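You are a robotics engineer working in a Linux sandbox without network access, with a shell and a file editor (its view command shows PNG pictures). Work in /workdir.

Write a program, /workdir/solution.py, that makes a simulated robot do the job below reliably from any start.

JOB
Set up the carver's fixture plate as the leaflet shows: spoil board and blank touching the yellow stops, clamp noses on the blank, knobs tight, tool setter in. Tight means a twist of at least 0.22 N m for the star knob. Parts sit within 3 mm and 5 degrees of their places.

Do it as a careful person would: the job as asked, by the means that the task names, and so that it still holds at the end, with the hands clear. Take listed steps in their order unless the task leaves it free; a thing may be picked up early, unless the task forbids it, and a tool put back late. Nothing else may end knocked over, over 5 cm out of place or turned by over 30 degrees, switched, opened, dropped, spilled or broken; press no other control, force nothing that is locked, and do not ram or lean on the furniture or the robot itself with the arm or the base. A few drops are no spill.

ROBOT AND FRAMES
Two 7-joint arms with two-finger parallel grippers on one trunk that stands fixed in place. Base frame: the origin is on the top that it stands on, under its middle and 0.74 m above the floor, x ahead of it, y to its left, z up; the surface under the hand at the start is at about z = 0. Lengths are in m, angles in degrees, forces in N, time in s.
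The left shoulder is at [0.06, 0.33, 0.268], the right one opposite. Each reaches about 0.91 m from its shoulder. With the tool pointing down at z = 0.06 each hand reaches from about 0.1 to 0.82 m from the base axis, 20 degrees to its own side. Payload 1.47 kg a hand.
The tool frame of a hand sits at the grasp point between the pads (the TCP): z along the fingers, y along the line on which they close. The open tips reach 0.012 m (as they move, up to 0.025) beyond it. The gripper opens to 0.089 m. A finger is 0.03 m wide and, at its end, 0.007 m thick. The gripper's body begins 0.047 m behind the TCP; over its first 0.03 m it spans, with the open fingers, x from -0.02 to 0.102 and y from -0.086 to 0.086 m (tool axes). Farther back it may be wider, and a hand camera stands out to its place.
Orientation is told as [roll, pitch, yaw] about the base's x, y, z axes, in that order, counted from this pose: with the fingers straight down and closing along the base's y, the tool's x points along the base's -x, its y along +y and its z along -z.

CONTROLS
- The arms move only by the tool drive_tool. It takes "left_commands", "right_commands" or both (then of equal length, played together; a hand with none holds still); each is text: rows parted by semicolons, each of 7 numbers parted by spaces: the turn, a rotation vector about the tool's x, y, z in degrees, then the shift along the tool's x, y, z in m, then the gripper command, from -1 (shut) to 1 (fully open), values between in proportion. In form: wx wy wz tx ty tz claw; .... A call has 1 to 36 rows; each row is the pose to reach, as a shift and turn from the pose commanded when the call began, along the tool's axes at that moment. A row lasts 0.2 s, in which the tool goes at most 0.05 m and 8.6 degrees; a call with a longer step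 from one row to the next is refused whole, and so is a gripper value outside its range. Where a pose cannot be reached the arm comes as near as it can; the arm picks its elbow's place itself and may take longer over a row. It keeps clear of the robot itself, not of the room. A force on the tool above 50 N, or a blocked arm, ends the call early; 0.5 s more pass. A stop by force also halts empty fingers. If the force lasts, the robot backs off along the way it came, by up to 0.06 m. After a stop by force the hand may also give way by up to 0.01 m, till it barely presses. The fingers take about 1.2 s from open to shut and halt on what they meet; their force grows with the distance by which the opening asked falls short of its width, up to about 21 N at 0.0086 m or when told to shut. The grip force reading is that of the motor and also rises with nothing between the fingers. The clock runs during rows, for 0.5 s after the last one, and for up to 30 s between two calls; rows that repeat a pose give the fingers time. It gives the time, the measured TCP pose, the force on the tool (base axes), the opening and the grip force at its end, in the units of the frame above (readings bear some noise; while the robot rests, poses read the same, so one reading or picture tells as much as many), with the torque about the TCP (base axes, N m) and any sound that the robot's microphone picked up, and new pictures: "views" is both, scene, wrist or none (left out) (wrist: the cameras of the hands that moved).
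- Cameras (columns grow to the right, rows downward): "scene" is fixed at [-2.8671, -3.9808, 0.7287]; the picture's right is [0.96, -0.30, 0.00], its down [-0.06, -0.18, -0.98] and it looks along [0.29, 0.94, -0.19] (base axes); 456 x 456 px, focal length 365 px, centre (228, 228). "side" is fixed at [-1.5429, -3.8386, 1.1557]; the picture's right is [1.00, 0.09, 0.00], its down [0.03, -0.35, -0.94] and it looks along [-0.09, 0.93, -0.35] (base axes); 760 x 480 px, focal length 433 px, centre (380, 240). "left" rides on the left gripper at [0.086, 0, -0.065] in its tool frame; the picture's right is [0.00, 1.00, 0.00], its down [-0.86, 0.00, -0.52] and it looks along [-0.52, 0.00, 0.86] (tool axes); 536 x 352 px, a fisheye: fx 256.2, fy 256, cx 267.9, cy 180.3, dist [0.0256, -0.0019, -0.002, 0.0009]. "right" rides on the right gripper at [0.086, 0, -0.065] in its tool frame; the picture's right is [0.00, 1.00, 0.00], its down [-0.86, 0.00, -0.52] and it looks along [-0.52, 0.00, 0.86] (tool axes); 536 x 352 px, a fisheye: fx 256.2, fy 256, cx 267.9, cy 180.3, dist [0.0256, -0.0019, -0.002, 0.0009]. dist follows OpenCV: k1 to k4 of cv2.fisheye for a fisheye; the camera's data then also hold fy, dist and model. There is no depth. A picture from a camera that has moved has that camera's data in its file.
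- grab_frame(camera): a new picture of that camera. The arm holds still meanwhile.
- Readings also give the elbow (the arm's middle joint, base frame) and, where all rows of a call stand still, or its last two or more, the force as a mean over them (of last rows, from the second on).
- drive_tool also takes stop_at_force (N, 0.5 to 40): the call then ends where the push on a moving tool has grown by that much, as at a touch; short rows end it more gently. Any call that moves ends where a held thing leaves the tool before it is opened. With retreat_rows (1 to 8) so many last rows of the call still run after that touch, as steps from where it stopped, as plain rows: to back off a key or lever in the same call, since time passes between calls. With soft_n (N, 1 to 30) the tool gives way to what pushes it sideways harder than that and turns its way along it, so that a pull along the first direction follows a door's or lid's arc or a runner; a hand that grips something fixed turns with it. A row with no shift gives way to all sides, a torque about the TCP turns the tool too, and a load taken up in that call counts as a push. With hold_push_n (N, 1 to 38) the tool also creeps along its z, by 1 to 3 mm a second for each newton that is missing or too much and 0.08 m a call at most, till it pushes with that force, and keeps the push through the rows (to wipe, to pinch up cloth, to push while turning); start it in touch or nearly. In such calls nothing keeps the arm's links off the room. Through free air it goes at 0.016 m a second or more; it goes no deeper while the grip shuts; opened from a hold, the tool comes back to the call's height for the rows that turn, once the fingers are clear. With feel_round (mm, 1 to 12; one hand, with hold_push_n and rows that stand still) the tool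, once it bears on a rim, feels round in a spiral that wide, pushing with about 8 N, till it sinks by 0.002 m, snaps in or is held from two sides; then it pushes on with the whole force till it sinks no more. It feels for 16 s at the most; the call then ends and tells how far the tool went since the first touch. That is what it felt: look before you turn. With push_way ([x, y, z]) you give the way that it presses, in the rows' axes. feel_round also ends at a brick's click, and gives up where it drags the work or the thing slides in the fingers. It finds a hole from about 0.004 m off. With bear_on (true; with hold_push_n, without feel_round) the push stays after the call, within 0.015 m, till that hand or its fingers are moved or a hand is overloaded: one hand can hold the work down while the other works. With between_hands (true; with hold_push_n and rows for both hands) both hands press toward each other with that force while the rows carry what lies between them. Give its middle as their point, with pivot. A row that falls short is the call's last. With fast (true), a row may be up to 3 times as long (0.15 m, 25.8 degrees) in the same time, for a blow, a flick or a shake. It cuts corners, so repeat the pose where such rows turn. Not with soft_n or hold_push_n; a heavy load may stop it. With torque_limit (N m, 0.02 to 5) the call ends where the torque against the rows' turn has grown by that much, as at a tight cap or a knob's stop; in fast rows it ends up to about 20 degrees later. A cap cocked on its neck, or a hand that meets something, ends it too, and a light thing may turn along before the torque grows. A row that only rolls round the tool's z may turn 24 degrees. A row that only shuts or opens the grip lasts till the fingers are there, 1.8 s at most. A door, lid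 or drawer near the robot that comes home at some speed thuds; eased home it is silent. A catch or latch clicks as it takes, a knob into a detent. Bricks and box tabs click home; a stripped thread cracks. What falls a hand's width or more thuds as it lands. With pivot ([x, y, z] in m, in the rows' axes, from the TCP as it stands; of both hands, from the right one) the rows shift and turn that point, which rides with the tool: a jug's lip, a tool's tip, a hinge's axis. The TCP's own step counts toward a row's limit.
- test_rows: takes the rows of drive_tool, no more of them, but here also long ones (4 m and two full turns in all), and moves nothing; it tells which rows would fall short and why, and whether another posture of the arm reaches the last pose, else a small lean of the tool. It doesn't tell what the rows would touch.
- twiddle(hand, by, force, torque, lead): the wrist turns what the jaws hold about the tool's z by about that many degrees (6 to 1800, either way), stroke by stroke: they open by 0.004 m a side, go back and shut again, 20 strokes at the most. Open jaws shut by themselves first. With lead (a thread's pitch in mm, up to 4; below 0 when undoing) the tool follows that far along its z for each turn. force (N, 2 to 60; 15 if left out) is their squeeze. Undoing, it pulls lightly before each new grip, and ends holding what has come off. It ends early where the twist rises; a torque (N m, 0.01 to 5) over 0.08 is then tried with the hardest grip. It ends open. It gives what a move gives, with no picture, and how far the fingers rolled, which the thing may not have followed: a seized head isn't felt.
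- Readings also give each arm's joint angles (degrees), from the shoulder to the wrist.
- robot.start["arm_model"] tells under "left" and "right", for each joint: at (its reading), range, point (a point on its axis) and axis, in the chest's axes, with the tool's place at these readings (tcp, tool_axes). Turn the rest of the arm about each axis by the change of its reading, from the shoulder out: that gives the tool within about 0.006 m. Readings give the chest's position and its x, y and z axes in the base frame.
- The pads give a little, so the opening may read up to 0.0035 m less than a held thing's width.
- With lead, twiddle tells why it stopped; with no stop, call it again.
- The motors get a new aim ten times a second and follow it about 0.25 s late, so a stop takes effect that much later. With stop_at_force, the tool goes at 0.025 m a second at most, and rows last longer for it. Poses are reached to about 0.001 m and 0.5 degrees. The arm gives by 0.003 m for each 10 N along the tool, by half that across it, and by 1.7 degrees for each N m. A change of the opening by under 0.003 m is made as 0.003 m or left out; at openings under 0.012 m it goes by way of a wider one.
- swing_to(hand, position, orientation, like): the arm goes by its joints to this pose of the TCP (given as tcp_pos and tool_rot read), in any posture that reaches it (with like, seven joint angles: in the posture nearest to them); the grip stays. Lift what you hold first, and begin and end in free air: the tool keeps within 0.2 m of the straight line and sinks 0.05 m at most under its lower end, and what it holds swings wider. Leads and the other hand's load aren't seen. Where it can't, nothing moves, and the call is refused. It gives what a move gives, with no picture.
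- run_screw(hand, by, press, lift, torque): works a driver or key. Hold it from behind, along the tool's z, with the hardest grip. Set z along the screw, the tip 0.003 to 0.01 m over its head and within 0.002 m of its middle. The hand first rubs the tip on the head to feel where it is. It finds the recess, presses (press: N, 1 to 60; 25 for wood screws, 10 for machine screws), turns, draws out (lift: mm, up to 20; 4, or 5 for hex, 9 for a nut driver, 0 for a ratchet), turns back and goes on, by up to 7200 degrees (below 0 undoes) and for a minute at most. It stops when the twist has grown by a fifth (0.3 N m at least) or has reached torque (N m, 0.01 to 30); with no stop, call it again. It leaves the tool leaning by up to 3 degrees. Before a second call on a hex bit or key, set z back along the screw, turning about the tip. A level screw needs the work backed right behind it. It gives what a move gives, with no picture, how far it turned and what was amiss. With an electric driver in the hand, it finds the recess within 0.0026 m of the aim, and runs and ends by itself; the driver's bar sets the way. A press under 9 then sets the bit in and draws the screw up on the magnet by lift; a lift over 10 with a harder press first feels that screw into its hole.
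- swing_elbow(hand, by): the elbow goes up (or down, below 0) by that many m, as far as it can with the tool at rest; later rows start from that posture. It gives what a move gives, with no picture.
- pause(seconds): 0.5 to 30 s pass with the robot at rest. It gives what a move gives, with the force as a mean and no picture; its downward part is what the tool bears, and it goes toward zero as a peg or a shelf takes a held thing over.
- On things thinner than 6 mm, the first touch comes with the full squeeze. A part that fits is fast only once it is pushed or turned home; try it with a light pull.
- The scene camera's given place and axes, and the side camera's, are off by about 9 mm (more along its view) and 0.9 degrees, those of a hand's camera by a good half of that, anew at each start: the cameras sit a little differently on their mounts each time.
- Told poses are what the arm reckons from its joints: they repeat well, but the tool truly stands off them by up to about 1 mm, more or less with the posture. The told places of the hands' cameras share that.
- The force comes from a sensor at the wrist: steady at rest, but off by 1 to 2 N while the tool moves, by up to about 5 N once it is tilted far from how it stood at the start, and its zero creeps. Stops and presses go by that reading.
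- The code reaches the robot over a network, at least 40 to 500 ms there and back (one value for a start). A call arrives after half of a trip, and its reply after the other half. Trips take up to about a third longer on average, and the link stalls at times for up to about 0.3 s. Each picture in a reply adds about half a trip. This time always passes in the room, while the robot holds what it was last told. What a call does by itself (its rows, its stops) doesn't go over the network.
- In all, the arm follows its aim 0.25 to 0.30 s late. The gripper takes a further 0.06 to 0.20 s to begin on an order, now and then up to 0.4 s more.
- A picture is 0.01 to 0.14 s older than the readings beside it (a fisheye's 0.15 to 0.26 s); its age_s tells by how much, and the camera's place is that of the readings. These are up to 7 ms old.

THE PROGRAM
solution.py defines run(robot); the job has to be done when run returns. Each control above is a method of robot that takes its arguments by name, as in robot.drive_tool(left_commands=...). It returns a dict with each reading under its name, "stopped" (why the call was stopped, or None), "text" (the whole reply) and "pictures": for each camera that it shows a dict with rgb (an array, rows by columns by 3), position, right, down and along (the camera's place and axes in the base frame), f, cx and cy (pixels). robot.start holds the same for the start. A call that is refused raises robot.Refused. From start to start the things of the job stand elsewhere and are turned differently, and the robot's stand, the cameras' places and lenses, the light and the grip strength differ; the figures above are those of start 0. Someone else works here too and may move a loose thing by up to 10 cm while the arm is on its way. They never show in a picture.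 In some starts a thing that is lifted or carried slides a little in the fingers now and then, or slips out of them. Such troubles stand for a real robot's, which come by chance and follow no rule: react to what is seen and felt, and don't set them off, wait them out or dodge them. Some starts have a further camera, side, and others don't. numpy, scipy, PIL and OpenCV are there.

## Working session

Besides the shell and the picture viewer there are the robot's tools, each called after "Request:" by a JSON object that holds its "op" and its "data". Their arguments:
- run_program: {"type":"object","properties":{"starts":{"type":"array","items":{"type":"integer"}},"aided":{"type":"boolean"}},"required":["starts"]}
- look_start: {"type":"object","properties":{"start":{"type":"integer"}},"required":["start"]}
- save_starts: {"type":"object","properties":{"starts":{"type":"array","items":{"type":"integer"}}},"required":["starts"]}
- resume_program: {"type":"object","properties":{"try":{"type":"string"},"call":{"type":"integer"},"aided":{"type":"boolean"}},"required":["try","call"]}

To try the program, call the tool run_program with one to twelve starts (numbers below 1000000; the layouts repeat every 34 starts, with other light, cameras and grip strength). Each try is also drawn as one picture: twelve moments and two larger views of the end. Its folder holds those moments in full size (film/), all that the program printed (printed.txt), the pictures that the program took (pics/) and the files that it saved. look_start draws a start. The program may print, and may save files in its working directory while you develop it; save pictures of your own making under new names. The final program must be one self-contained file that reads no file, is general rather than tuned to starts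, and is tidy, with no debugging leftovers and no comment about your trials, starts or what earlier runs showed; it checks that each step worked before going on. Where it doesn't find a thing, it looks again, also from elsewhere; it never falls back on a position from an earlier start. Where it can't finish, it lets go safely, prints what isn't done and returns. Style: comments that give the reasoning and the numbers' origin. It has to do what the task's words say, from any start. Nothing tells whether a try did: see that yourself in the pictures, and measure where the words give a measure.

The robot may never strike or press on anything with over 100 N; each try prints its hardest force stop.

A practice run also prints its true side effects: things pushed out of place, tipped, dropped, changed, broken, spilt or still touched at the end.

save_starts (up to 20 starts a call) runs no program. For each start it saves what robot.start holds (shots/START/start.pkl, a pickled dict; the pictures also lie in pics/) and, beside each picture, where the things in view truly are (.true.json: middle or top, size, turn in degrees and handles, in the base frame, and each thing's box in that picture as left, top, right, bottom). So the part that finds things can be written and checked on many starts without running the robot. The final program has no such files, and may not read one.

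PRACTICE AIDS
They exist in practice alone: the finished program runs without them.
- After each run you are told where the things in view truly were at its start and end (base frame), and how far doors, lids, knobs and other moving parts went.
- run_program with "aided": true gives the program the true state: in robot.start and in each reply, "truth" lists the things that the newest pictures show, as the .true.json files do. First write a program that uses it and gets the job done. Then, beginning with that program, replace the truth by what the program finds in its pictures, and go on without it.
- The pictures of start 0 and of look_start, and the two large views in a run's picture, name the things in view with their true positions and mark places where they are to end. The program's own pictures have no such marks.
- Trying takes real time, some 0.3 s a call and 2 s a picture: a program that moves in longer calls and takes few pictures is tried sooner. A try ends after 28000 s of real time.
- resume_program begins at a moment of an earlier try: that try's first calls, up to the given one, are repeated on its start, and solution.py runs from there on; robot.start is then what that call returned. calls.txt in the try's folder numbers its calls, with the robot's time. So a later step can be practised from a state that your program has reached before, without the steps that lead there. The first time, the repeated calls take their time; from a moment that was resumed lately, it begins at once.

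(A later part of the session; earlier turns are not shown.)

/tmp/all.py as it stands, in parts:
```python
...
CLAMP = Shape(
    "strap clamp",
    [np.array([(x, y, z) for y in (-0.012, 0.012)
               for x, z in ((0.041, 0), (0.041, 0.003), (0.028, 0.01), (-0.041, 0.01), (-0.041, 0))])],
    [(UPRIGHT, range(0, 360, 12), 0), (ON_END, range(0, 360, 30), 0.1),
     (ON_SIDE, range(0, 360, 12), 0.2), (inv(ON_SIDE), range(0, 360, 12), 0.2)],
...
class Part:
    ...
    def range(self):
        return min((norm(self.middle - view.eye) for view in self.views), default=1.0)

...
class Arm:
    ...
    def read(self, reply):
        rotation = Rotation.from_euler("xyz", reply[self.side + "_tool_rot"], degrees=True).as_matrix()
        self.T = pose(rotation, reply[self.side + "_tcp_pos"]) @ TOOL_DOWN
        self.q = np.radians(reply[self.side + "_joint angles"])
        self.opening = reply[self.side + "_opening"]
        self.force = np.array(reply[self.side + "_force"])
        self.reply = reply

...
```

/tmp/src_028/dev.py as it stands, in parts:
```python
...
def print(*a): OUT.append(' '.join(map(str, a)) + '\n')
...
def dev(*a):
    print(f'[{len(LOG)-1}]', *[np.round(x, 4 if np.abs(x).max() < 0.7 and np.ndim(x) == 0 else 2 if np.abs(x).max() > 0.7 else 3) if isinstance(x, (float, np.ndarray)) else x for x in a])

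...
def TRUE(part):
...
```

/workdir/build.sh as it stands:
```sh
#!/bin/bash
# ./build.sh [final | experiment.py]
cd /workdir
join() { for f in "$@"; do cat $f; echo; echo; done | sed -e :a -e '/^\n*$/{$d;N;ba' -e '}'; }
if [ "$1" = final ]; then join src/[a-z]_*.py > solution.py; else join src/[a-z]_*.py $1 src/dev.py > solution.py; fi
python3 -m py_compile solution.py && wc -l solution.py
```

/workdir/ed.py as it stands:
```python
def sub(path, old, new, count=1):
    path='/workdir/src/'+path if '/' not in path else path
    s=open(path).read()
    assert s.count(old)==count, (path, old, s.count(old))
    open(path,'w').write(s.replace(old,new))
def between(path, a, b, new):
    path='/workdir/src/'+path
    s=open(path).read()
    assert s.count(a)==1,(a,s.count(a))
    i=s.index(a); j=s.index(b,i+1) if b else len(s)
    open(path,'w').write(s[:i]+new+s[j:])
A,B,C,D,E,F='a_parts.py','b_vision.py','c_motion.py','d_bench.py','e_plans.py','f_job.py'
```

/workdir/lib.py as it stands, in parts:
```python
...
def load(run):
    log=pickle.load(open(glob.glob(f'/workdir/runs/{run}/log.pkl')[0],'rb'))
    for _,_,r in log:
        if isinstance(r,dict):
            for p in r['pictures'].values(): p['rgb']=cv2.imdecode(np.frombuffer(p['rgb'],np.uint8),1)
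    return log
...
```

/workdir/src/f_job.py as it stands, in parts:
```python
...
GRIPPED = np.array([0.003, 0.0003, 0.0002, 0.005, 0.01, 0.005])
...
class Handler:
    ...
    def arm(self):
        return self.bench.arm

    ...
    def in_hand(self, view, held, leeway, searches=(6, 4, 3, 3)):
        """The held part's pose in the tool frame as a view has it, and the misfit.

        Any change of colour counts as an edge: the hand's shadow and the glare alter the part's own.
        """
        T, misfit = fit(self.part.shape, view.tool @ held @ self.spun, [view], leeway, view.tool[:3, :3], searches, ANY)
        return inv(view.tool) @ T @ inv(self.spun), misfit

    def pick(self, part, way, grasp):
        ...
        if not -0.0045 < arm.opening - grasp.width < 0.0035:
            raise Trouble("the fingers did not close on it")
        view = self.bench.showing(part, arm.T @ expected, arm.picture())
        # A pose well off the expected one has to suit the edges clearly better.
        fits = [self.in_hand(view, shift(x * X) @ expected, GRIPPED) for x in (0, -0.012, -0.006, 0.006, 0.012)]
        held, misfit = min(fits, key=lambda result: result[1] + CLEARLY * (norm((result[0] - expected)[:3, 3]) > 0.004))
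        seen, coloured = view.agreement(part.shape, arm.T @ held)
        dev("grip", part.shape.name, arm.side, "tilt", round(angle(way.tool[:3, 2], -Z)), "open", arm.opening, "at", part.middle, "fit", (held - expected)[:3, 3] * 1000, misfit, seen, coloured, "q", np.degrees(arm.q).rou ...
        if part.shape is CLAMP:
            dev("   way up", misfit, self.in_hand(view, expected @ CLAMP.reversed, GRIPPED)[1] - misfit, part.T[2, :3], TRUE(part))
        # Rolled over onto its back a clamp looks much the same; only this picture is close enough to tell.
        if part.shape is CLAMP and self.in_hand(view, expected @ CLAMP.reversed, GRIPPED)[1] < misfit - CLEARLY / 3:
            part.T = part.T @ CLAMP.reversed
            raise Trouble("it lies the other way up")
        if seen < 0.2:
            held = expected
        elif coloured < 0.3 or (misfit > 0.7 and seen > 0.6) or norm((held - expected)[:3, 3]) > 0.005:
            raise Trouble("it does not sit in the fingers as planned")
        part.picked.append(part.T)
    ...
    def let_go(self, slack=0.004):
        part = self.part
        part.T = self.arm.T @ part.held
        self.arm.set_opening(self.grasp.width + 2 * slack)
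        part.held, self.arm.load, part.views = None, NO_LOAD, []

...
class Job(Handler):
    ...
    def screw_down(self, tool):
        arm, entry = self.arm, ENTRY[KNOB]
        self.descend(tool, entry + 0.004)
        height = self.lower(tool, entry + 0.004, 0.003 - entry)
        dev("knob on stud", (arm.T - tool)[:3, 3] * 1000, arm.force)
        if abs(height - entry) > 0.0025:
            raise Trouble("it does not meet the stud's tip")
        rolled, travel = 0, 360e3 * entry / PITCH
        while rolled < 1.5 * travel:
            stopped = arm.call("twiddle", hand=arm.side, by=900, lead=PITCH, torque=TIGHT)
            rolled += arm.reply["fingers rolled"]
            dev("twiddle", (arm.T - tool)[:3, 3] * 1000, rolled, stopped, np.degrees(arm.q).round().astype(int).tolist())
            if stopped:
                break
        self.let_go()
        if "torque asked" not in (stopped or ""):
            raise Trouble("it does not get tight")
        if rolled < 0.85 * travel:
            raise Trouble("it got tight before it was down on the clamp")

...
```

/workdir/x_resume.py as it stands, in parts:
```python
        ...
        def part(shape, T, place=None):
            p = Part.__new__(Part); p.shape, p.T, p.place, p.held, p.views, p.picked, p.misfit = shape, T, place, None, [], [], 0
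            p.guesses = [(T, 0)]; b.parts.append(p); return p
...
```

Request:
{"op": "run_program", "data": {"starts": [103,105,106,107,108,109,110,111], "aided": true}}

```text
start 103: the program ran to its end; ended at 1428 s after 467 calls; force stops 0; side effects: none; picture: runs/032_start103/film.png
truly, at the start (base frame, m): yellow stop middle [0.196, 0.233, 0.008], turned 89.0 degrees; red heel post middle [0.521, 0.29, 0.021], turned -87.0 degrees; blue strap clamp middle [0.346, -0.371, 0.005], turned -26.0 degrees; yellow stop middle [0.456, 0.158, 0.018], turned -63.0 degrees; blue strap clamp middle [0.13, -0.034, 0.005], turned -20.0 degrees; yellow stop middle [0.495, 0.149, 0.018], turned -52.0 degrees; red heel post middle [0.472, 0.003, 0.021], turned -142.0 degrees; blue strap clamp middle [0.448, -0.235, 0.005], turned 148.0 degrees; spoil board middle [0.27, 0.275, 0.005], turned -90.0 degrees; thick carving blank middle [0.356, 0.272, 0.009], turned -92.0 degrees; green tool setter middle [0.517, -0.429, 0.016], turned 91.0 degrees; star knob middle [0.474, -0.079, 0.012], turned 124.0 degrees; star knob middle [0.359, -0.25, 0.012], turned 33.0 degrees; star knob middle [0.161, -0.295, 0.012], turned 38.0 degrees; leaflet middle [0.626, -0.028, 0.133], turned -88.0 degrees; drilled post block middle [0.453, 0.273, 0.01], turned -90.0 degrees
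truly, at the end (base frame, m): yellow stop middle [0.37, -0.052, 0.023], turned -146.0 degrees; red heel post middle [0.421, -0.002, 0.026], turned -101.0 degrees; blue strap clamp middle [0.392, -0.002, 0.051], turned 91.0 degrees; yellow stop middle [0.333, 0.097, 0.023], turned -3.0 degrees; red heel post middle [0.245, 0.046, 0.026], turned 169.0 degrees; blue strap clamp middle [0.274, -0.049, 0.051], turned -89.0 degrees; yellow stop middle [0.37, 0.048, 0.023], turned -74.0 degrees; red heel post middle [0.245, -0.05, 0.026], turned 148.0 degrees; blue strap clamp middle [0.273, 0.046, 0.051], turned -89.0 degrees; thick carving blank middle [0.334, -0.002, 0.037], turned -89.0 degrees; green tool setter middle [0.403, -0.109, 0.026], turned -146.0 degrees; star knob middle [0.283, 0.046, 0.067], turned -150.0 degrees; star knob middle [0.383, -0.002, 0.067], turned 140.0 degrees; star knob middle [0.283, -0.05, 0.067], turned 177.0 degrees
The fixture is set up.
calls 468 cpu 49

start 105: the program ran to its end; ended at 1318 s after 457 calls; force stops 0; side effects: none; picture: runs/032_start105/film.png
truly, at the start (base frame, m): yellow stop middle [0.068, 0.175, 0.018], turned -4.0 degrees; red heel post middle [0.523, 0.397, 0.021], turned -47.0 degrees; blue strap clamp middle [0.469, -0.391, 0.005], turned 156.0 degrees; yellow stop middle [0.411, 0.471, 0.018], turned 143.0 degrees; red heel post middle [0.257, 0.355, 0.021], turned 49.0 degrees; blue strap clamp middle [0.37, -0.266, 0.005], turned 118.0 degrees; yellow stop middle [0.201, 0.242, 0.018], turned 28.0 degrees; red heel post middle [0.513, 0.129, 0.021], turned 4.0 degrees; spoil board middle [0.258, 0.257, 0.005], turned -89.0 degrees; thick carving blank middle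 [0.341, 0.313, 0.009], turned -90.0 degrees; green tool setter middle [0.29, -0.227, 0.016], turned -86.0 degrees; star knob middle [0.334, -0.392, 0.012], turned -2.0 degrees; star knob middle [0.453, -0.258, 0.012], turned 88.0 degrees; star knob middle [0.223, -0.252, 0.012], turned -95.0 degrees; leaflet middle [0.615, -0.142, 0.133], turned -89.0 degrees; drilled post block middle [0.453, 0.273, 0.01], turned -90.0 degrees
truly, at the end (base frame, m): yellow stop middle [0.37, -0.052, 0.023], turned 29.0 degrees; red heel post middle [0.245, 0.046, 0.026], turned -166.0 degrees; blue strap clamp middle [0.274, -0.049, 0.051], turned -90.0 degrees; red heel post middle [0.421, -0.002, 0.026], turned -52.0 degrees; blue strap clamp middle [0.393, -0.001, 0.051], turned 90.0 degrees; yellow stop middle [0.37, 0.048, 0.023], turned 11.0 degrees; blue strap clamp middle [0.275, 0.046, 0.051], turned -91.0 degrees; spoil board middle [0.334, -0.001, 0.023], turned -90.0 degrees; thick carving blank middle [0.334, -0.002, 0.037], turned -90.0 degrees; green tool setter middle [0.403, -0.111, 0.026], turned -8.0 degrees; star knob middle [0.283, -0.05, 0.067], turned -167.0 degrees; star knob middle [0.383, -0.002, 0.067], turned -146.0 degrees; star knob middle [0.283, 0.046, 0.067], turned -43.0 degrees
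The fixture is set up.
calls 458 cpu 40

start 106: the program ran to its end; ended at 1208 s after 426 calls; force stops 0; side effects: none; picture: runs/032_start106/film.png
truly, at the start (base frame, m): yellow stop middle [0.548, 0.063, 0.018], turned -154.0 degrees; red heel post middle [0.655, 0.131, 0.021], turned 87.0 degrees; blue strap clamp middle [0.437, -0.309, 0.005], turned 57.0 degrees; yellow stop middle [0.478, -0.004, 0.018], turned -26.0 degrees; red heel post middle [0.472, -0.059, 0.021], turned -170.0 degrees; blue strap clamp middle [0.374, -0.426, 0.005], turned -168.0 degrees; yellow stop middle [0.587, 0.096, 0.018], turned -123.0 degrees; red heel post middle [0.248, 0.139, 0.021], turned -121.0 degrees; blue strap clamp middle [0.31, -0.301, 0.005], turned 118.0 degrees; spoil board middle [0.116, 0.136, 0.005], turned -128.0 degrees; thick carving blank middle [0.347, 0.173, 0.009], turned -85.0 degrees; green tool setter middle [0.21, -0.448, 0.016], turned 65.0 degrees; star knob middle [0.171, -0.033, 0.012], turned 109.0 degrees; star knob middle [0.422, -0.522, 0.012], turned 63.0 degrees; star knob middle [0.188, -0.247, 0.012], turned -52.0 degrees; drilled post block middle [0.453, 0.173, 0.01], turned -90.0 degrees
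truly, at the end (base frame, m): yellow stop middle [0.37, -0.152, 0.023], turned 179.0 degrees; red heel post middle [0.421, -0.102, 0.026], turned 17.0 degrees; blue strap clamp middle [0.275, -0.053, 0.051], turned -90.0 degrees; yellow stop middle [0.333, -0.003, 0.023], turned 15.0 degrees; red heel post middle [0.245, -0.15, 0.026], turned -139.0 degrees; blue strap clamp middle [0.275, -0.15, 0.051], turned -90.0 degrees; yellow stop middle [0.37, -0.052, 0.023], turned -89.0 degrees; red heel post middle [0.245, -0.053, 0.026], turned 132.0 degrees; blue strap clamp middle [0.393, -0.101, 0.051], turned 90.0 degrees; spoil board middle [0.334, -0.101, 0.023], turned 90.0 degrees; thick carving blank middle [0.334, -0.101, 0.037], turned -89.0 degrees; green tool setter middle [0.404, -0.21, 0.026], turned 114.0 degrees; star knob middle [0.383, -0.102, 0.067], turned -41.0 degrees; star knob middle [0.283, -0.054, 0.067], turned -89.0 degrees; star knob middle [0.283, -0.15, 0.067], turned 103.0 degrees
The fixture is set up.
calls 427 cpu 44

start 107: the program ran to its end; ended at 1197 s after 426 calls; force stops 0; side effects: none; picture: runs/032_start107/film.png
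truly, at the start (base frame, m): yellow stop middle [0.625, 0.458, 0.018], turned 171.0 degrees; red heel post middle [0.274, 0.592, 0.021], turned 77.0 degrees; blue strap clamp middle [0.365, 0.003, 0.005], turned 139.0 degrees; yellow stop middle [0.286, 0.388, 0.018], turned -77.0 degrees; red heel post middle [0.503, 0.616, 0.021], turned -141.0 degrees; blue strap clamp middle [0.489, -0.104, 0.005], turned -52.0 degrees; yellow stop middle [0.292, 0.487, 0.018], turned -137.0 degrees; red heel post middle [0.49, 0.322, 0.021], turned -8.0 degrees; blue strap clamp middle [0.301, -0.11, 0.005], turned 40.0 degrees; spoil board middle [0.171, 0.531, 0.005], turned 109.0 degrees; thick carving blank middle [0.351, 0.451, 0.009], turned -88.0 degrees; green tool setter middle [0.485, 0.01, 0.016], turned 172.0 degrees; star knob middle [0.341, -0.182, 0.012], turned -5.0 degrees; star knob middle [0.201, -0.22, 0.012], turned 7.0 degrees; leaflet middle [0.629, 0.207, 0.133], turned -89.0 degrees
truly, at the end (base frame, m): yellow stop middle [0.37, 0.148, 0.023], turned 56.0 degrees; red heel post middle [0.421, 0.198, 0.026], turned 9.0 degrees; blue strap clamp middle [0.274, 0.15, 0.051], turned -90.0 degrees; yellow stop middle [0.37, 0.248, 0.023], turned -101.0 degrees; red heel post middle [0.245, 0.246, 0.026], turned 147.0 degrees; blue strap clamp middle [0.274, 0.246, 0.051], turned -90.0 degrees; red heel post middle [0.245, 0.15, 0.026], turned -79.0 degrees; blue strap clamp middle [0.392, 0.198, 0.051], turned 90.0 degrees; spoil board middle [0.334, 0.198, 0.023], turned 90.0 degrees; thick carving blank middle [0.334, 0.198, 0.037], turned -90.0 degrees; green tool setter middle [0.404, 0.089, 0.026], turned 78.0 degrees; star knob middle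 [0.283, 0.15, 0.067], turned 149.0 degrees; star knob middle [0.383, 0.198, 0.067], turned 50.0 degrees; star knob middle [0.283, 0.246, 0.067], turned 121.0 degrees
strap clamp: it does not sit in the fingers as planned.
The fixture is set up.
calls 427 cpu 38

start 108: the program ran to its end; ended at 1196 s after 387 calls; force stops 0; side effects: none; picture: runs/032_start108/film.png
truly, at the start (base frame, m): yellow stop middle [0.174, 0.247, 0.018], turned 16.0 degrees; red heel post middle [0.476, 0.3, 0.021], turned 48.0 degrees; blue strap clamp middle [0.525, -0.173, 0.005], turned -96.0 degrees; yellow stop middle [0.532, 0.575, 0.018], turned -29.0 degrees; red heel post middle [0.61, 0.441, 0.021], turned -145.0 degrees; blue strap clamp middle [0.145, -0.034, 0.005], turned -143.0 degrees; yellow stop middle [0.225, 0.542, 0.018], turned 14.0 degrees; red heel post middle [0.265, 0.588, 0.021], turned -178.0 degrees; blue strap clamp middle [0.152, 0.055, 0.005], turned 105.0 degrees; spoil board middle [0.134, 0.511, 0.005], turned 99.0 degrees; thick carving blank middle [0.346, 0.487, 0.009], turned -90.0 degrees; green tool setter middle [0.31, -0.169, 0.016], turned -71.0 degrees; star knob middle [0.29, -0.107, 0.012], turned -9.0 degrees; star knob middle [0.277, -0.234, 0.012], turned 109.0 degrees; star knob middle [0.478, -0.241, 0.012], turned 169.0 degrees; leaflet middle [0.615, 0.147, 0.133], turned -93.0 degrees
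truly, at the end (base frame, m): yellow stop middle [0.37, 0.148, 0.023], turned 23.0 degrees; red heel post middle [0.245, 0.15, 0.026], turned 5.0 degrees; blue strap clamp middle [0.275, 0.15, 0.051], turned -90.0 degrees; red heel post middle [0.245, 0.246, 0.026], turned 20.0 degrees; blue strap clamp middle [0.274, 0.246, 0.051], turned -90.0 degrees; yellow stop middle [0.37, 0.248, 0.023], turned -89.0 degrees; red heel post middle [0.421, 0.198, 0.026], turned -139.0 degrees; blue strap clamp middle [0.393, 0.199, 0.051], turned 90.0 degrees; spoil board middle [0.334, 0.199, 0.023], turned 90.0 degrees; thick carving blank middle [0.334, 0.199, 0.037], turned -90.0 degrees; green tool setter middle [0.403, 0.09, 0.026], turned -21.0 degrees; star knob middle [0.383, 0.198, 0.067], turned 153.0 degrees; star knob middle [0.283, 0.15, 0.067], turned -74.0 degrees; star knob middle [0.283, 0.246, 0.067], turned -71.0 degrees
The fixture is set up.
calls 388 cpu 38

start 109: the program ran to its end; ended at 1253 s after 419 calls; force stops 0; side effects: none; picture: runs/032_start109/film.png
truly, at the start (base frame, m): yellow stop middle [0.18, 0.275, 0.018], turned -3.0 degrees; red heel post middle [0.521, 0.375, 0.021], turned -147.0 degrees; blue strap clamp middle [0.327, -0.397, 0.005], turned 128.0 degrees; yellow stop middle [0.329, 0.43, 0.018], turned -92.0 degrees; red heel post middle [0.549, 0.253, 0.021], turned -101.0 degrees; blue strap clamp middle [0.157, -0.256, 0.005], turned 76.0 degrees; yellow stop middle [0.489, 0.119, 0.018], turned 89.0 degrees; red heel post middle [0.473, -0.031, 0.021], turned 60.0 degrees; spoil board middle [0.146, 0.168, 0.005], turned 18.0 degrees; thick carving blank middle [0.358, 0.285,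 0.009], turned -90.0 degrees; green tool setter middle [0.165, -0.178, 0.016], turned 31.0 degrees; star knob middle [0.454, -0.177, 0.012], turned 1.0 degrees; star knob middle [0.436, -0.273, 0.012], turned 151.0 degrees; star knob middle [0.28, -0.249, 0.012], turned -96.0 degrees; leaflet middle [0.613, -0.046, 0.133], turned -91.0 degrees; drilled post block middle [0.453, 0.273, 0.01], turned -90.0 degrees
truly, at the end (base frame, m): yellow stop middle [0.37, 0.048, 0.023], turned -42.0 degrees; red heel post middle [0.421, -0.002, 0.026], turned 140.0 degrees; blue strap clamp middle [0.274, 0.047, 0.051], turned -89.0 degrees; yellow stop middle [0.333, 0.097, 0.023], turned -166.0 degrees; red heel post middle [0.245, 0.046, 0.026], turned 114.0 degrees; blue strap clamp middle [0.392, -0.002, 0.051], turned 90.0 degrees; yellow stop middle [0.37, -0.052, 0.023], turned 79.0 degrees; red heel post middle [0.245, -0.05, 0.026], turned 44.0 degrees; blue strap clamp middle [0.275, -0.05, 0.051], turned -90.0 degrees; spoil board middle [0.334, -0.001, 0.023], turned 90.0 degrees; thick carving blank middle [0.334, -0.001, 0.037], turned -90.0 degrees; green tool setter middle [0.402, -0.109, 0.026], turned -3.0 degrees; star knob middle [0.283, 0.046, 0.067], turned 155.0 degrees; star knob middle [0.283, -0.05, 0.067], turned -45.0 degrees; star knob middle [0.383, -0.002, 0.067], turned -11.0 degrees
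The fixture is set up.
calls 420 cpu 41

start 110: the program ran to its end; ended at 1626 s after 527 calls; force stops 0; side effects: none; picture: runs/032_start110/film.png
truly, at the start (base frame, m): yellow stop middle [0.159, 0.202, 0.018], turned 51.0 degrees; red heel post middle [0.339, 0.407, 0.021], turned -87.0 degrees; blue strap clamp middle [0.181, -0.409, 0.005], turned 140.0 degrees; yellow stop middle [0.463, 0.459, 0.018], turned 124.0 degrees; red heel post middle [0.537, 0.378, 0.011], turned -8.0 degrees; blue strap clamp middle [0.361, -0.495, 0.005], turned -49.0 degrees; yellow stop middle [0.466, 0.389, 0.018], turned -129.0 degrees; red heel post middle [0.18, 0.152, 0.021], turned 96.0 degrees; blue strap clamp middle [0.394, -0.213, 0.005], turned -53.0 degrees; spoil board middle [0.267, 0.266, 0.005], turned -90.0 degrees; thick carving blank middle [0.38, 0.278, 0.009], turned -109.0 degrees; green tool setter middle [0.349, -0.32, 0.016], turned -35.0 degrees; star knob middle [0.297, -0.227, 0.012], turned 36.0 degrees; star knob middle [0.457, -0.312, 0.012], turned 107.0 degrees; star knob middle [0.14, -0.208, 0.012], turned -55.0 degrees; leaflet middle [0.609, -0.108, 0.133], turned -87.0 degrees
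truly, at the end (base frame, m): yellow stop middle [0.37, -0.052, 0.023], turned 52.0 degrees; red heel post middle [0.421, -0.002, 0.026], turned -131.0 degrees; blue strap clamp middle [0.273, -0.05, 0.051], turned -90.0 degrees; yellow stop middle [0.333, 0.097, 0.023], turned 114.0 degrees; blue strap clamp middle [0.274, 0.046, 0.051], turned -90.0 degrees; yellow stop middle [0.37, 0.048, 0.023], turned 101.0 degrees; red heel post middle [0.245, 0.046, 0.026], turned 71.0 degrees; blue strap clamp middle [0.392, -0.002, 0.051], turned 90.0 degrees; thick carving blank middle [0.334, -0.002, 0.037], turned 90.0 degrees; green tool setter middle [0.404, -0.11, 0.026], turned -21.0 degrees; star knob middle [0.383, -0.002, 0.067], turned -146.0 degrees; star knob middle [0.283, 0.046, 0.067], turned -118.0 degrees; star knob middle [0.283, -0.05, 0.067], turned 134.0 degrees
[109] !!! heard thud
spoil board: the right arm was stopped on its way: stopped (right hand): the held thing left the tool; the commanded pose is now the measured one.
spoil board: it did not come up with the hand.
strap clamp: it did not come up with the hand.
The fixture is set up.
calls 528 cpu 53

start 111: the program ran to its end; ended at 1313 s after 473 calls; force stops 0; side effects: none; picture: runs/032_start111/film.png
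truly, at the start (base frame, m): yellow stop middle [0.282, 0.478, 0.018], turned -88.0 degrees; red heel post middle [0.365, 0.526, 0.021], turned 118.0 degrees; blue strap clamp middle [0.473, 0.059, 0.005], turned -3.0 degrees; yellow stop middle [0.096, 0.123, 0.018], turned -95.0 degrees; red heel post middle [0.114, 0.259, 0.021], turned -60.0 degrees; blue strap clamp middle [0.427, -0.242, 0.005], turned 66.0 degrees; yellow stop middle [0.552, 0.37, 0.018], turned 87.0 degrees; red heel post middle [0.199, 0.298, 0.021], turned -155.0 degrees; blue strap clamp middle [0.126, -0.077, 0.005], turned 94.0 degrees; spoil board middle [0.272, 0.352, 0.005], turned -88.0 degrees; thick carving blank middle [0.354, 0.385, 0.009], turned -87.0 degrees; green tool setter middle [0.444, -0.085, 0.016], turned 160.0 degrees; star knob middle [0.224, -0.108, 0.012], turned -46.0 degrees; star knob middle [0.364, -0.126, 0.012], turned 165.0 degrees; drilled post block middle [0.453, 0.373, 0.01], turned -90.0 degrees
truly, at the end (base frame, m): yellow stop middle [0.37, 0.148, 0.023], turned -124.0 degrees; red heel post middle [0.421, 0.098, 0.026], turned 178.0 degrees; blue strap clamp middle [0.274, 0.146, 0.051], turned -90.0 degrees; yellow stop middle [0.37, 0.048, 0.023], turned -123.0 degrees; red heel post middle [0.245, 0.05, 0.026], turned -40.0 degrees; blue strap clamp middle [0.273, 0.05, 0.051], turned -90.0 degrees; yellow stop middle [0.333, 0.197, 0.023], turned 20.0 degrees; red heel post middle [0.245, 0.146, 0.026], turned 171.0 degrees; blue strap clamp middle [0.393, 0.098, 0.051], turned 90.0 degrees; spoil board middle [0.334, 0.099, 0.023], turned 90.0 degrees; thick carving blank middle [0.334, 0.098, 0.037], turned 90.0 degrees; green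 tool setter middle [0.403, -0.01, 0.026], turned 125.0 degrees; star knob middle [0.383, 0.098, 0.067], turned 33.0 degrees; star knob middle [0.283, 0.146, 0.067], turned 16.0 degrees; star knob middle [0.283, 0.05, 0.067], turned 102.0 degrees
spoil board: it did not come up with the hand.
The fixture is set up.
calls 474 cpu 55
```

```bash
cd /workdir && python3 fin.py '032*' && grep -h -B1 -A3 "does not sit" runs/032_start107/dev.txt | cut -c1-190; grep -h "insert\|against\|push" runs/032*/dev.txt | awk '{print $2}' | sort | uniq -c; grep -h "insert" runs/032*/dev.txt | grep -v "insert \[0. 0. 0.\]" | head
```

```text
032_start103 y0 y0 y1 r0 r0 r0 cla(0.0,-0.1,1) cla(-1.0,-0.1,-1) cla(0.0,0.9,-1) k67 k67 k67 boa(1.0,0.9,0) bla(1.0,-0.1,-1) s26
032_start105 y0 y0 y0 r0 r0 r0 cla(1.0,1.1,0) cla(1.0,0.1,1) cla(0.0,1.1,0) k67 k67 k67 boa(1.0,1.1,0) bla(1.0,0.1,0) s26
032_start106 y0 y0 y2 r0 r0 r0 cla(0.9,0.9,0) cla(0.9,0.9,0) cla(0.9,-0.1,0) k67 k67 k67 boa(0.9,0.9,0) bla(0.9,0.9,-1) s26
032_start107 y0 y0 y0 r0 r0 r0 cla(-0.1,0.1,0) cla(-0.1,0.1,0) cla(-0.1,0.1,0) k67 k67 k67 boa(0.9,0.1,0) bla(0.9,0.1,0) s26
032_start108 y0 y0 y0 r0 r0 r0 cla(1.0,1.0,0) cla(0.0,0.0,0) cla(1.0,0.0,0) k67 k67 k67 boa(1.0,1.0,0) bla(1.0,1.0,0) s26
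032_start109 y0 y0 y0 r0 r0 r0 cla(0.1,-0.1,0) cla(0.1,0.9,-1) cla(1.1,-0.1,0) k67 k67 k67 boa(1.1,0.9,0) bla(1.1,0.9,0) s26
032_start110 y0 y0 y0 r0 r0 r0 cla(-0.1,0.0,0) cla(-0.1,0.0,0) cla(-1.1,0.0,0) k67 k67 k67 boa(0.9,0.0,0) bla(0.9,0.0,0) s26
032_start111 y0 y0 y0 r0 r0 r0 cla(1.0,0.0,0) cla(0.0,0.0,0) cla(-1.0,0.0,0) k67 k67 k67 boa(1.0,1.0,0) bla(1.0,0.0,0) s26
[311]    way up 0.0268 0.1548 [-0. -0.  1.] TRUE err [-2.6 -4.5  0.2] lean 0/0
strap clamp: it does not sit in the fingers as planned.
[323] grip strap clamp left tilt 0 open 0.0239 at [ 0.3   -0.002  0.005] fit [0.93 0.4  0.18] 0.0603 0.91 0.944801 q [56, 11, -2, 142, 1, 26, -77]
[323]    way up 0.0603 0.1702 [0. 0. 1.] TRUE err [ 0.8 -0.1  0. ] lean 0/0
[327] in hand [-0.38  0.05  1.31] 0.0491 0.0315 0.0221 
     20 against
    125 insert
     40 push
[329] insert [1.2 0.  0. ] [1.17 0.11 0.08] [-0.2  0.8  0.9]
[459] insert [1.2 0.  0. ] [1.01 1.23 7.4 ] [-1.1  1.5 -0.2]
[461] insert [0.6  1.04 0.  ] [0.31 0.93 6.7 ] [-1.3  1.2 -0.3]
[463] insert [-0.6   1.04  0.  ] [-0.89  0.33  0.2 ] [-2.2 -1.4  2.2]
[47] insert [1.2 0.  0. ] [ 2.33 -0.12 12.89] [ 0.  -0.4  0.2]
[49] insert [0.6  1.04 0.  ] [ 0.33   0.583 -0.013] [-0.1 -0.2  0.5]
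[263] insert [1.2 0.  0. ] [ 0.1   0.34 11.52] [-0.1 -0.5 -0.3]
[265] insert [0.6  1.04 0.  ] [-0.3    0.539  0.322] [-0.7 -1.2  0.2]
[288] insert [1.2 0.  0. ] [ 1.11 -0.2  17.57] [ 0.3 -0.6 -0.2]
[290] insert [0.6  1.04 0.  ] [ 1.21  0.9  17.47] [ 0.2 -0.9  0. ]
```

```bash
cd /workdir; export OMP_NUM_THREADS=1; python3 - <<'E'
import pickle,glob
log=pickle.load(open('runs/032_start105/log.pkl','rb'))
k=0
for i,(n,kw,r) in enumerate(log):
    if n=='twiddle' and r['stopped']:
        print(r['text'][:1200] if k==0 else '',{a:b for a,b in r.items() if 'torque' in a or 'twist' in a});k+=1
E
```

```text
time_s: 851.5
left_tcp_pos: [0.2569, 0.3304, 0.6417]
left_tool_rot: [-0.1, 15.1, -180.0]
left_force: [0.0, -0.6, -0.6]
left_mean force: [0.12, -0.48, -0.51]
left_wrist_torque: [0.07, -0.01, 0.03]
left_opening: 0.0403
left_gripper_force: 0.1
left_joint angles: [0.4, -30.0, -0.1, 70.0, -0.2, 125.0, 0.1]
left_elbow: [-0.0409, 0.331, 0.5481]
right_tcp_pos: [0.3835, -0.0025, 0.0905]
right_tool_rot: [-1.5, -0.2, 154.5]
right_force: [0.9, 0.3, -0.2]
right_mean force: [0.75, 0.29, -0.18]
right_wrist_torque: [-0.07, 0.15, -0.03]
right_opening: 0.0484
right_gripper_force: 0.1
right_joint angles: [30.5, 9.7, 14.7, 130.7, -2.9, 38.6, 72.7]
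right_elbow: [0.139, -0.268, 0.5479]
chest position: [-0.0, -0.0, 0.2679]
chest axes: [[1.0, 0.0, 0.0], [0.0, 1.0, 0.0], [0.0, 0.0, 1.0]]
fingers rolled: 219.0
strokes: 4
stopped: the twist at the wrist rose to the torque asked for {'left_wrist_torque': [0.07, -0.01, 0.03], 'right_wrist_torque': [-0.07, 0.15, -0.03]}
 {'left_wrist_torque': [0.13, 0.02, 0.0], 'right_wrist_torque': [-0.12, 0.11, -0.06]}
 {'left_wrist_torque': [0.1, 0.01, 0.03], 'right_wrist_torque': [-0.02, 0.04, -0.04]}
```

```bash
cd /workdir && grep twiddle runs/032_start105/dev.txt | cut -c1-120 | tail -3; cat > solution.py <<'E'
import numpy as np
def run(robot):
    r = robot.pause(seconds=0.5)
    side = min(('left', 'right'), key=lambda s: r[s + '_tcp_pos'][2])
    def knob(r):
        k = [t for t in r.get('truth', []) if 'knob' in t['name'] and np.hypot(*np.subtract(t['centre'][:2], r[side + '_tcp_pos'][:2])) < .01]
        return [(t['yaw'], t['centre'][2]) for t in k]
    robot.grab_frame(camera=side)
    def go(a):
        return robot.drive_tool(**{side + '_commands': '; '.join([f'0 0 {a} 0 0 0 -1'] * 4)}, views='none')
    r = go(0); r = go(0); print('gripped', r[side + '_opening'], r[side + '_wrist_torque'], knob(r), r[side + '_tool_rot'][2])
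    t0 = r[side + '_wrist_torque'][2]
    for k in range(14):
        r = go(1.0)
        print(round(r[side + '_wrist_torque'][2] - t0, 2), knob(r), r[side + '_tool_rot'][2], r['stopped'] or '')
        if r[side + '_wrist_torque'][2] - t0 > .33: break
    for t in (0.22, 0.3, 0.4, 0.5, 0.6):
        r = robot.twiddle(hand=side, by=60, torque=t, lead=1.25)
        print(t, r['fingers rolled'], r['stopped'], knob(r), [v for k, v in r.items() if 'heard' in k])
E
```

```text
[406] twiddle [ 0.1 -0.2  2.9] 900.0 None [24, -9, 27, 150, 9, 39, 74]
[407] twiddle [ 0.8 -0.7 -0.9] 1800.0 None [3, -11, 48, 150, 16, 39, 70]
[408] twiddle [ 0.3 -0.5 -2.1] 2049.0 the twist at the wrist rose to the torque asked for [3, -11, 48, 150, 17, 38, 84]
```

Request:
{"op": "resume_program", "data": {"try": "032_start105", "call": 408, "aided": true}}

```text
start 105: the program ran to its end; ended at 1316 s after 15 calls; force stops 0; side effects: none; picture: runs/033_start105/film.png
truly, at the start (base frame, m): yellow stop middle [0.068, 0.175, 0.018], turned -4.0 degrees; red heel post middle [0.523, 0.397, 0.021], turned -47.0 degrees; blue strap clamp middle [0.469, -0.391, 0.005], turned 156.0 degrees; yellow stop middle [0.411, 0.471, 0.018], turned 143.0 degrees; red heel post middle [0.257, 0.355, 0.021], turned 49.0 degrees; blue strap clamp middle [0.37, -0.266, 0.005], turned 118.0 degrees; yellow stop middle [0.201, 0.242, 0.018], turned 28.0 degrees; red heel post middle [0.513, 0.129, 0.021], turned 4.0 degrees; spoil board middle [0.258, 0.257, 0.005], turned -89.0 degrees; thick carving blank middle [0.341, 0.313, 0.009], turned -90.0 degrees; green tool setter middle [0.29, -0.227, 0.016], turned -86.0 degrees; star knob middle [0.334, -0.392, 0.012],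 turned -2.0 degrees; star knob middle [0.453, -0.258, 0.012], turned 88.0 degrees; star knob middle [0.223, -0.252, 0.012], turned -95.0 degrees; leaflet middle [0.615, -0.142, 0.133], turned -89.0 degrees; drilled post block middle [0.453, 0.273, 0.01], turned -90.0 degrees
truly, at the end (base frame, m): yellow stop middle [0.37, -0.052, 0.023], turned 29.0 degrees; red heel post middle [0.245, 0.046, 0.026], turned -166.0 degrees; blue strap clamp middle [0.274, -0.049, 0.051], turned -90.0 degrees; yellow stop middle [0.333, 0.097, 0.023], turned -50.0 degrees; red heel post middle [0.421, -0.002, 0.026], turned -52.0 degrees; blue strap clamp middle [0.393, -0.002, 0.051], turned 91.0 degrees; yellow stop middle [0.37, 0.048, 0.023], turned 11.0 degrees; red heel post middle [0.245, -0.049, 0.026], turned -56.0 degrees; blue strap clamp middle [0.275, 0.046, 0.051], turned -91.0 degrees; spoil board middle [0.334, -0.001, 0.023], turned -90.0 degrees; thick carving blank middle [0.334, -0.002, 0.037], turned -90.0 degrees; green tool setter middle [0.29, -0.227, 0.016], turned -86.0 degrees; star knob middle [0.283, -0.05, 0.067], turned 172.0 degrees; star knob middle [0.383, -0.002, 0.067], turned -146.0 degrees; star knob middle [0.283, 0.046, 0.067], turned -43.0 degrees; leaflet middle [0.615, -0.142, 0.133], turned -89.0 degrees
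gripped 0.0319 [-0.04, 0.19, -0.02] [(-167.0, 0.067)] 133.7
0.15 [(-167.0, 0.067)] 133.1 
0.17 [(-167.0, 0.067)] 132.4 
0.21 [(-168.0, 0.067)] 131.3 
0.14 [(-169.0, 0.067)] 130.2 
0.24 [(-170.0, 0.067)] 129.5 
0.34 [(-170.0, 0.067)] 128.4 
0.22 0.0 the twist at the wrist rose to the torque asked for [(-172.0, 0.067)] []
0.3 1.0 the twist at the wrist rose to the torque asked for [(-175.0, 0.067)] []
0.4 1.0 the twist at the wrist rose to the torque asked for [(-178.0, 0.067)] []
0.5 1.0 the twist at the wrist rose to the torque asked for [(177.0, 0.067)] []
0.6 60.0 None [(172.0, 0.067)] []
```

```bash
cd /workdir && cat > solution.py <<'E'
import numpy as np
def run(robot):
    r = robot.pause(seconds=0.5)
    side = min(('left', 'right'), key=lambda s: r[s + '_tcp_pos'][2])
    def knob(r):
        k = [t for t in r.get('truth', []) if 'knob' in t['name'] and np.hypot(*np.subtract(t['centre'][:2], r[side + '_tcp_pos'][:2])) < .01]
        return k[0]['yaw'] if k else None
    robot.grab_frame(camera=side)
    def go(a, g=-1, n=4):
        return robot.drive_tool(**{side + '_commands': '; '.join([f'0 0 {a} 0 0 0 {g}'] * n)}, views='none')
    r = go(0); r = go(0); t0 = r[side + '_wrist_torque'][2]
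    out = []
    for k in range(14):
        r = go(-2.5, n=2); out.append((knob(r), round(r[side + '_wrist_torque'][2] - t0, 2)))
    print('undo', out); out = []
    for k in range(40):
        r = go(1.5, n=2); a = round(r[side + '_wrist_torque'][2] - t0, 2)
        r2 = robot.pause(seconds=1)
        out.append((knob(r2), a, round(r2[side + '_wrist_torque'][2] - t0, 2)))
    print('do', out, [v for k, v in r.items() if 'heard' in k], r[side + '_tool_rot'])
E
```

```text
(no output)
```

Request:
{"op": "resume_program", "data": {"try": "032_start105", "call": 408, "aided": true}}

```text
start 105: the program ran to its end; ended at 1370 s after 98 calls; force stops 0; side effects: fix knob0 is still touched; picture: runs/034_start105/film.png
truly, at the start (base frame, m): yellow stop middle [0.068, 0.175, 0.018], turned -4.0 degrees; red heel post middle [0.523, 0.397, 0.021], turned -47.0 degrees; blue strap clamp middle [0.469, -0.391, 0.005], turned 156.0 degrees; yellow stop middle [0.411, 0.471, 0.018], turned 143.0 degrees; red heel post middle [0.257, 0.355, 0.021], turned 49.0 degrees; blue strap clamp middle [0.37, -0.266, 0.005], turned 118.0 degrees; yellow stop middle [0.201, 0.242, 0.018], turned 28.0 degrees; red heel post middle [0.513, 0.129, 0.021], turned 4.0 degrees; spoil board middle [0.258, 0.257, 0.005], turned -89.0 degrees; thick carving blank middle [0.341, 0.313, 0.009], turned -90.0 degrees; green tool setter middle [0.29, -0.227, 0.016], turned -86.0 degrees; star knob middle [0.334, -0.392, 0.012], turned -2.0 degrees; star knob middle [0.453, -0.258, 0.012], turned 88.0 degrees; star knob middle [0.223, -0.252, 0.012], turned -95.0 degrees; leaflet middle [0.615, -0.142, 0.133], turned -89.0 degrees; drilled post block middle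 [0.453, 0.273, 0.01], turned -90.0 degrees
truly, at the end (base frame, m): yellow stop middle [0.37, -0.052, 0.023], turned 29.0 degrees; red heel post middle [0.245, 0.046, 0.026], turned -166.0 degrees; blue strap clamp middle [0.274, -0.049, 0.051], turned -89.0 degrees; red heel post middle [0.421, -0.002, 0.026], turned -52.0 degrees; blue strap clamp middle [0.393, -0.002, 0.051], turned 92.0 degrees; yellow stop middle [0.37, 0.048, 0.023], turned 11.0 degrees; red heel post middle [0.246, -0.05, 0.026], turned -56.0 degrees; blue strap clamp middle [0.275, 0.046, 0.051], turned -91.0 degrees; spoil board middle [0.334, -0.001, 0.023], turned -90.0 degrees; thick carving blank middle [0.334, -0.002, 0.037], turned -90.0 degrees; green tool setter middle [0.29, -0.227, 0.016], turned -86.0 degrees; star knob middle [0.283, -0.05, 0.067], turned 177.0 degrees; star knob middle [0.383, -0.002, 0.067], turned -146.0 degrees; star knob middle [0.283, 0.046, 0.067], turned -42.0 degrees; leaflet middle [0.615, -0.142, 0.133], turned -89.0 degrees; drilled post block middle [0.453, 0.273, 0.01], turned -90.0 degrees
undo [(-165.0, -0.34), (-162.0, -0.34), (-159.0, -0.27), (-157.0, -0.19), (-155.0, -0.18), (-152.0, -0.19), (-149.0, -0.2), (-147.0, -0.16), (-144.0, -0.16), (-142.0, -0.14), (-139.0, -0.11), (-137.0, -0.1), (-134.0, -0.09), (-132.0, -0.08)]
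do [(-133.0, 0.07, 0.0), (-134.0, 0.06, 0.0), (-136.0, 0.07, 0.02), (-137.0, 0.07, 0.03), (-139.0, 0.09, 0.04), (-140.0, 0.11, 0.03), (-142.0, 0.1, 0.06), (-143.0, 0.12, 0.05), (-145.0, 0.16, 0.06), (-146.0, 0.15, 0.06), (-148.0, 0.18, 0.05), (-149.0, 0.12, 0.06), (-151.0, 0.15, 0.07), (-152.0, 0.16, 0.04), (-154.0, 0.18, 0.11), (-155.0, 0.18, 0.04), (-156.0, 0.22, 0.05), (-158.0, 0.21, 0.1), (-159.0, 0.22, 0.12), (-160.0, 0.28, 0.11), (-162.0, 0.33, 0.09), (-163.0, 0.3, 0.2), (-165.0, 0.33, 0.16), (-166.0, 0.36, 0.18), (-167.0, 0.45, 0.21), (-168.0, 0.32, 0.08), (-170.0, 0.42, 0.1), (-171.0, 0.32, 0.15), (-172.0, 0.35, 0.29), (-173.0, 0.4, 0.34), (-175.0, 0.33, 0.35), (-176.0, 0.35, 0.37), (-177.0, 0.5, 0.1), (-178.0, 0.51, 0.15), (-179.0, 0.4, 0.15), (180.0, 0.35, 0.38), (179.0, 0.52, 0.21), (178.0, 0.54, 0.14), (177.0, 0.46, 0.3), (177.0, 0.46, 0.08)] [] [1.2, -2.0, 109.5]
```

```bash
cd /workdir && export OMP_NUM_THREADS=1 && python3 - <<'E'
from ed import *
sub(F,'''            if stopped:
                break
        self.let_go()''','''            # One rise of the twist may be a jolt; it counts when a fresh grip meets it again at once.
            if stopped and arm.reply["fingers rolled"] < 15:
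                break
        self.let_go()''')
sub(F,'''        if part.shape is CLAMP:
            dev("   way up", misfit, self.in_hand(view, expected @ CLAMP.reversed, GRIPPED)[1] - misfit, part.T[2, :3], TRUE(part))
''','''        dev("   way up", misfit, self.in_hand(view, expected @ CLAMP.reversed, GRIPPED)[1] - misfit, part.T[2, :3], TRUE(part)) if part.shape is CLAMP else None
''')
s=open('build.sh').read()
s=s.replace('then join src/[a-z]_*.py > solution.py;','then join src/[a-z]_*.py | grep -v "^ *dev(" > solution.py;')
open('build.sh','w').write(s)
E
./build.sh final; grep -n "dev\b\|TRUE" solution.py; python3 -m pyflakes solution.py 2>&1 | head; awk 'length>125' solution.py | wc -l; awk '{print length}' solution.py | sort -n | tail -3; grep -n -i "trial\|start [0-9]\|earlier run\|\brun [0-9]" solution.py
```

```text
2300 solution.py
python3.13: No module named pyflakes
12
134
135
138
```

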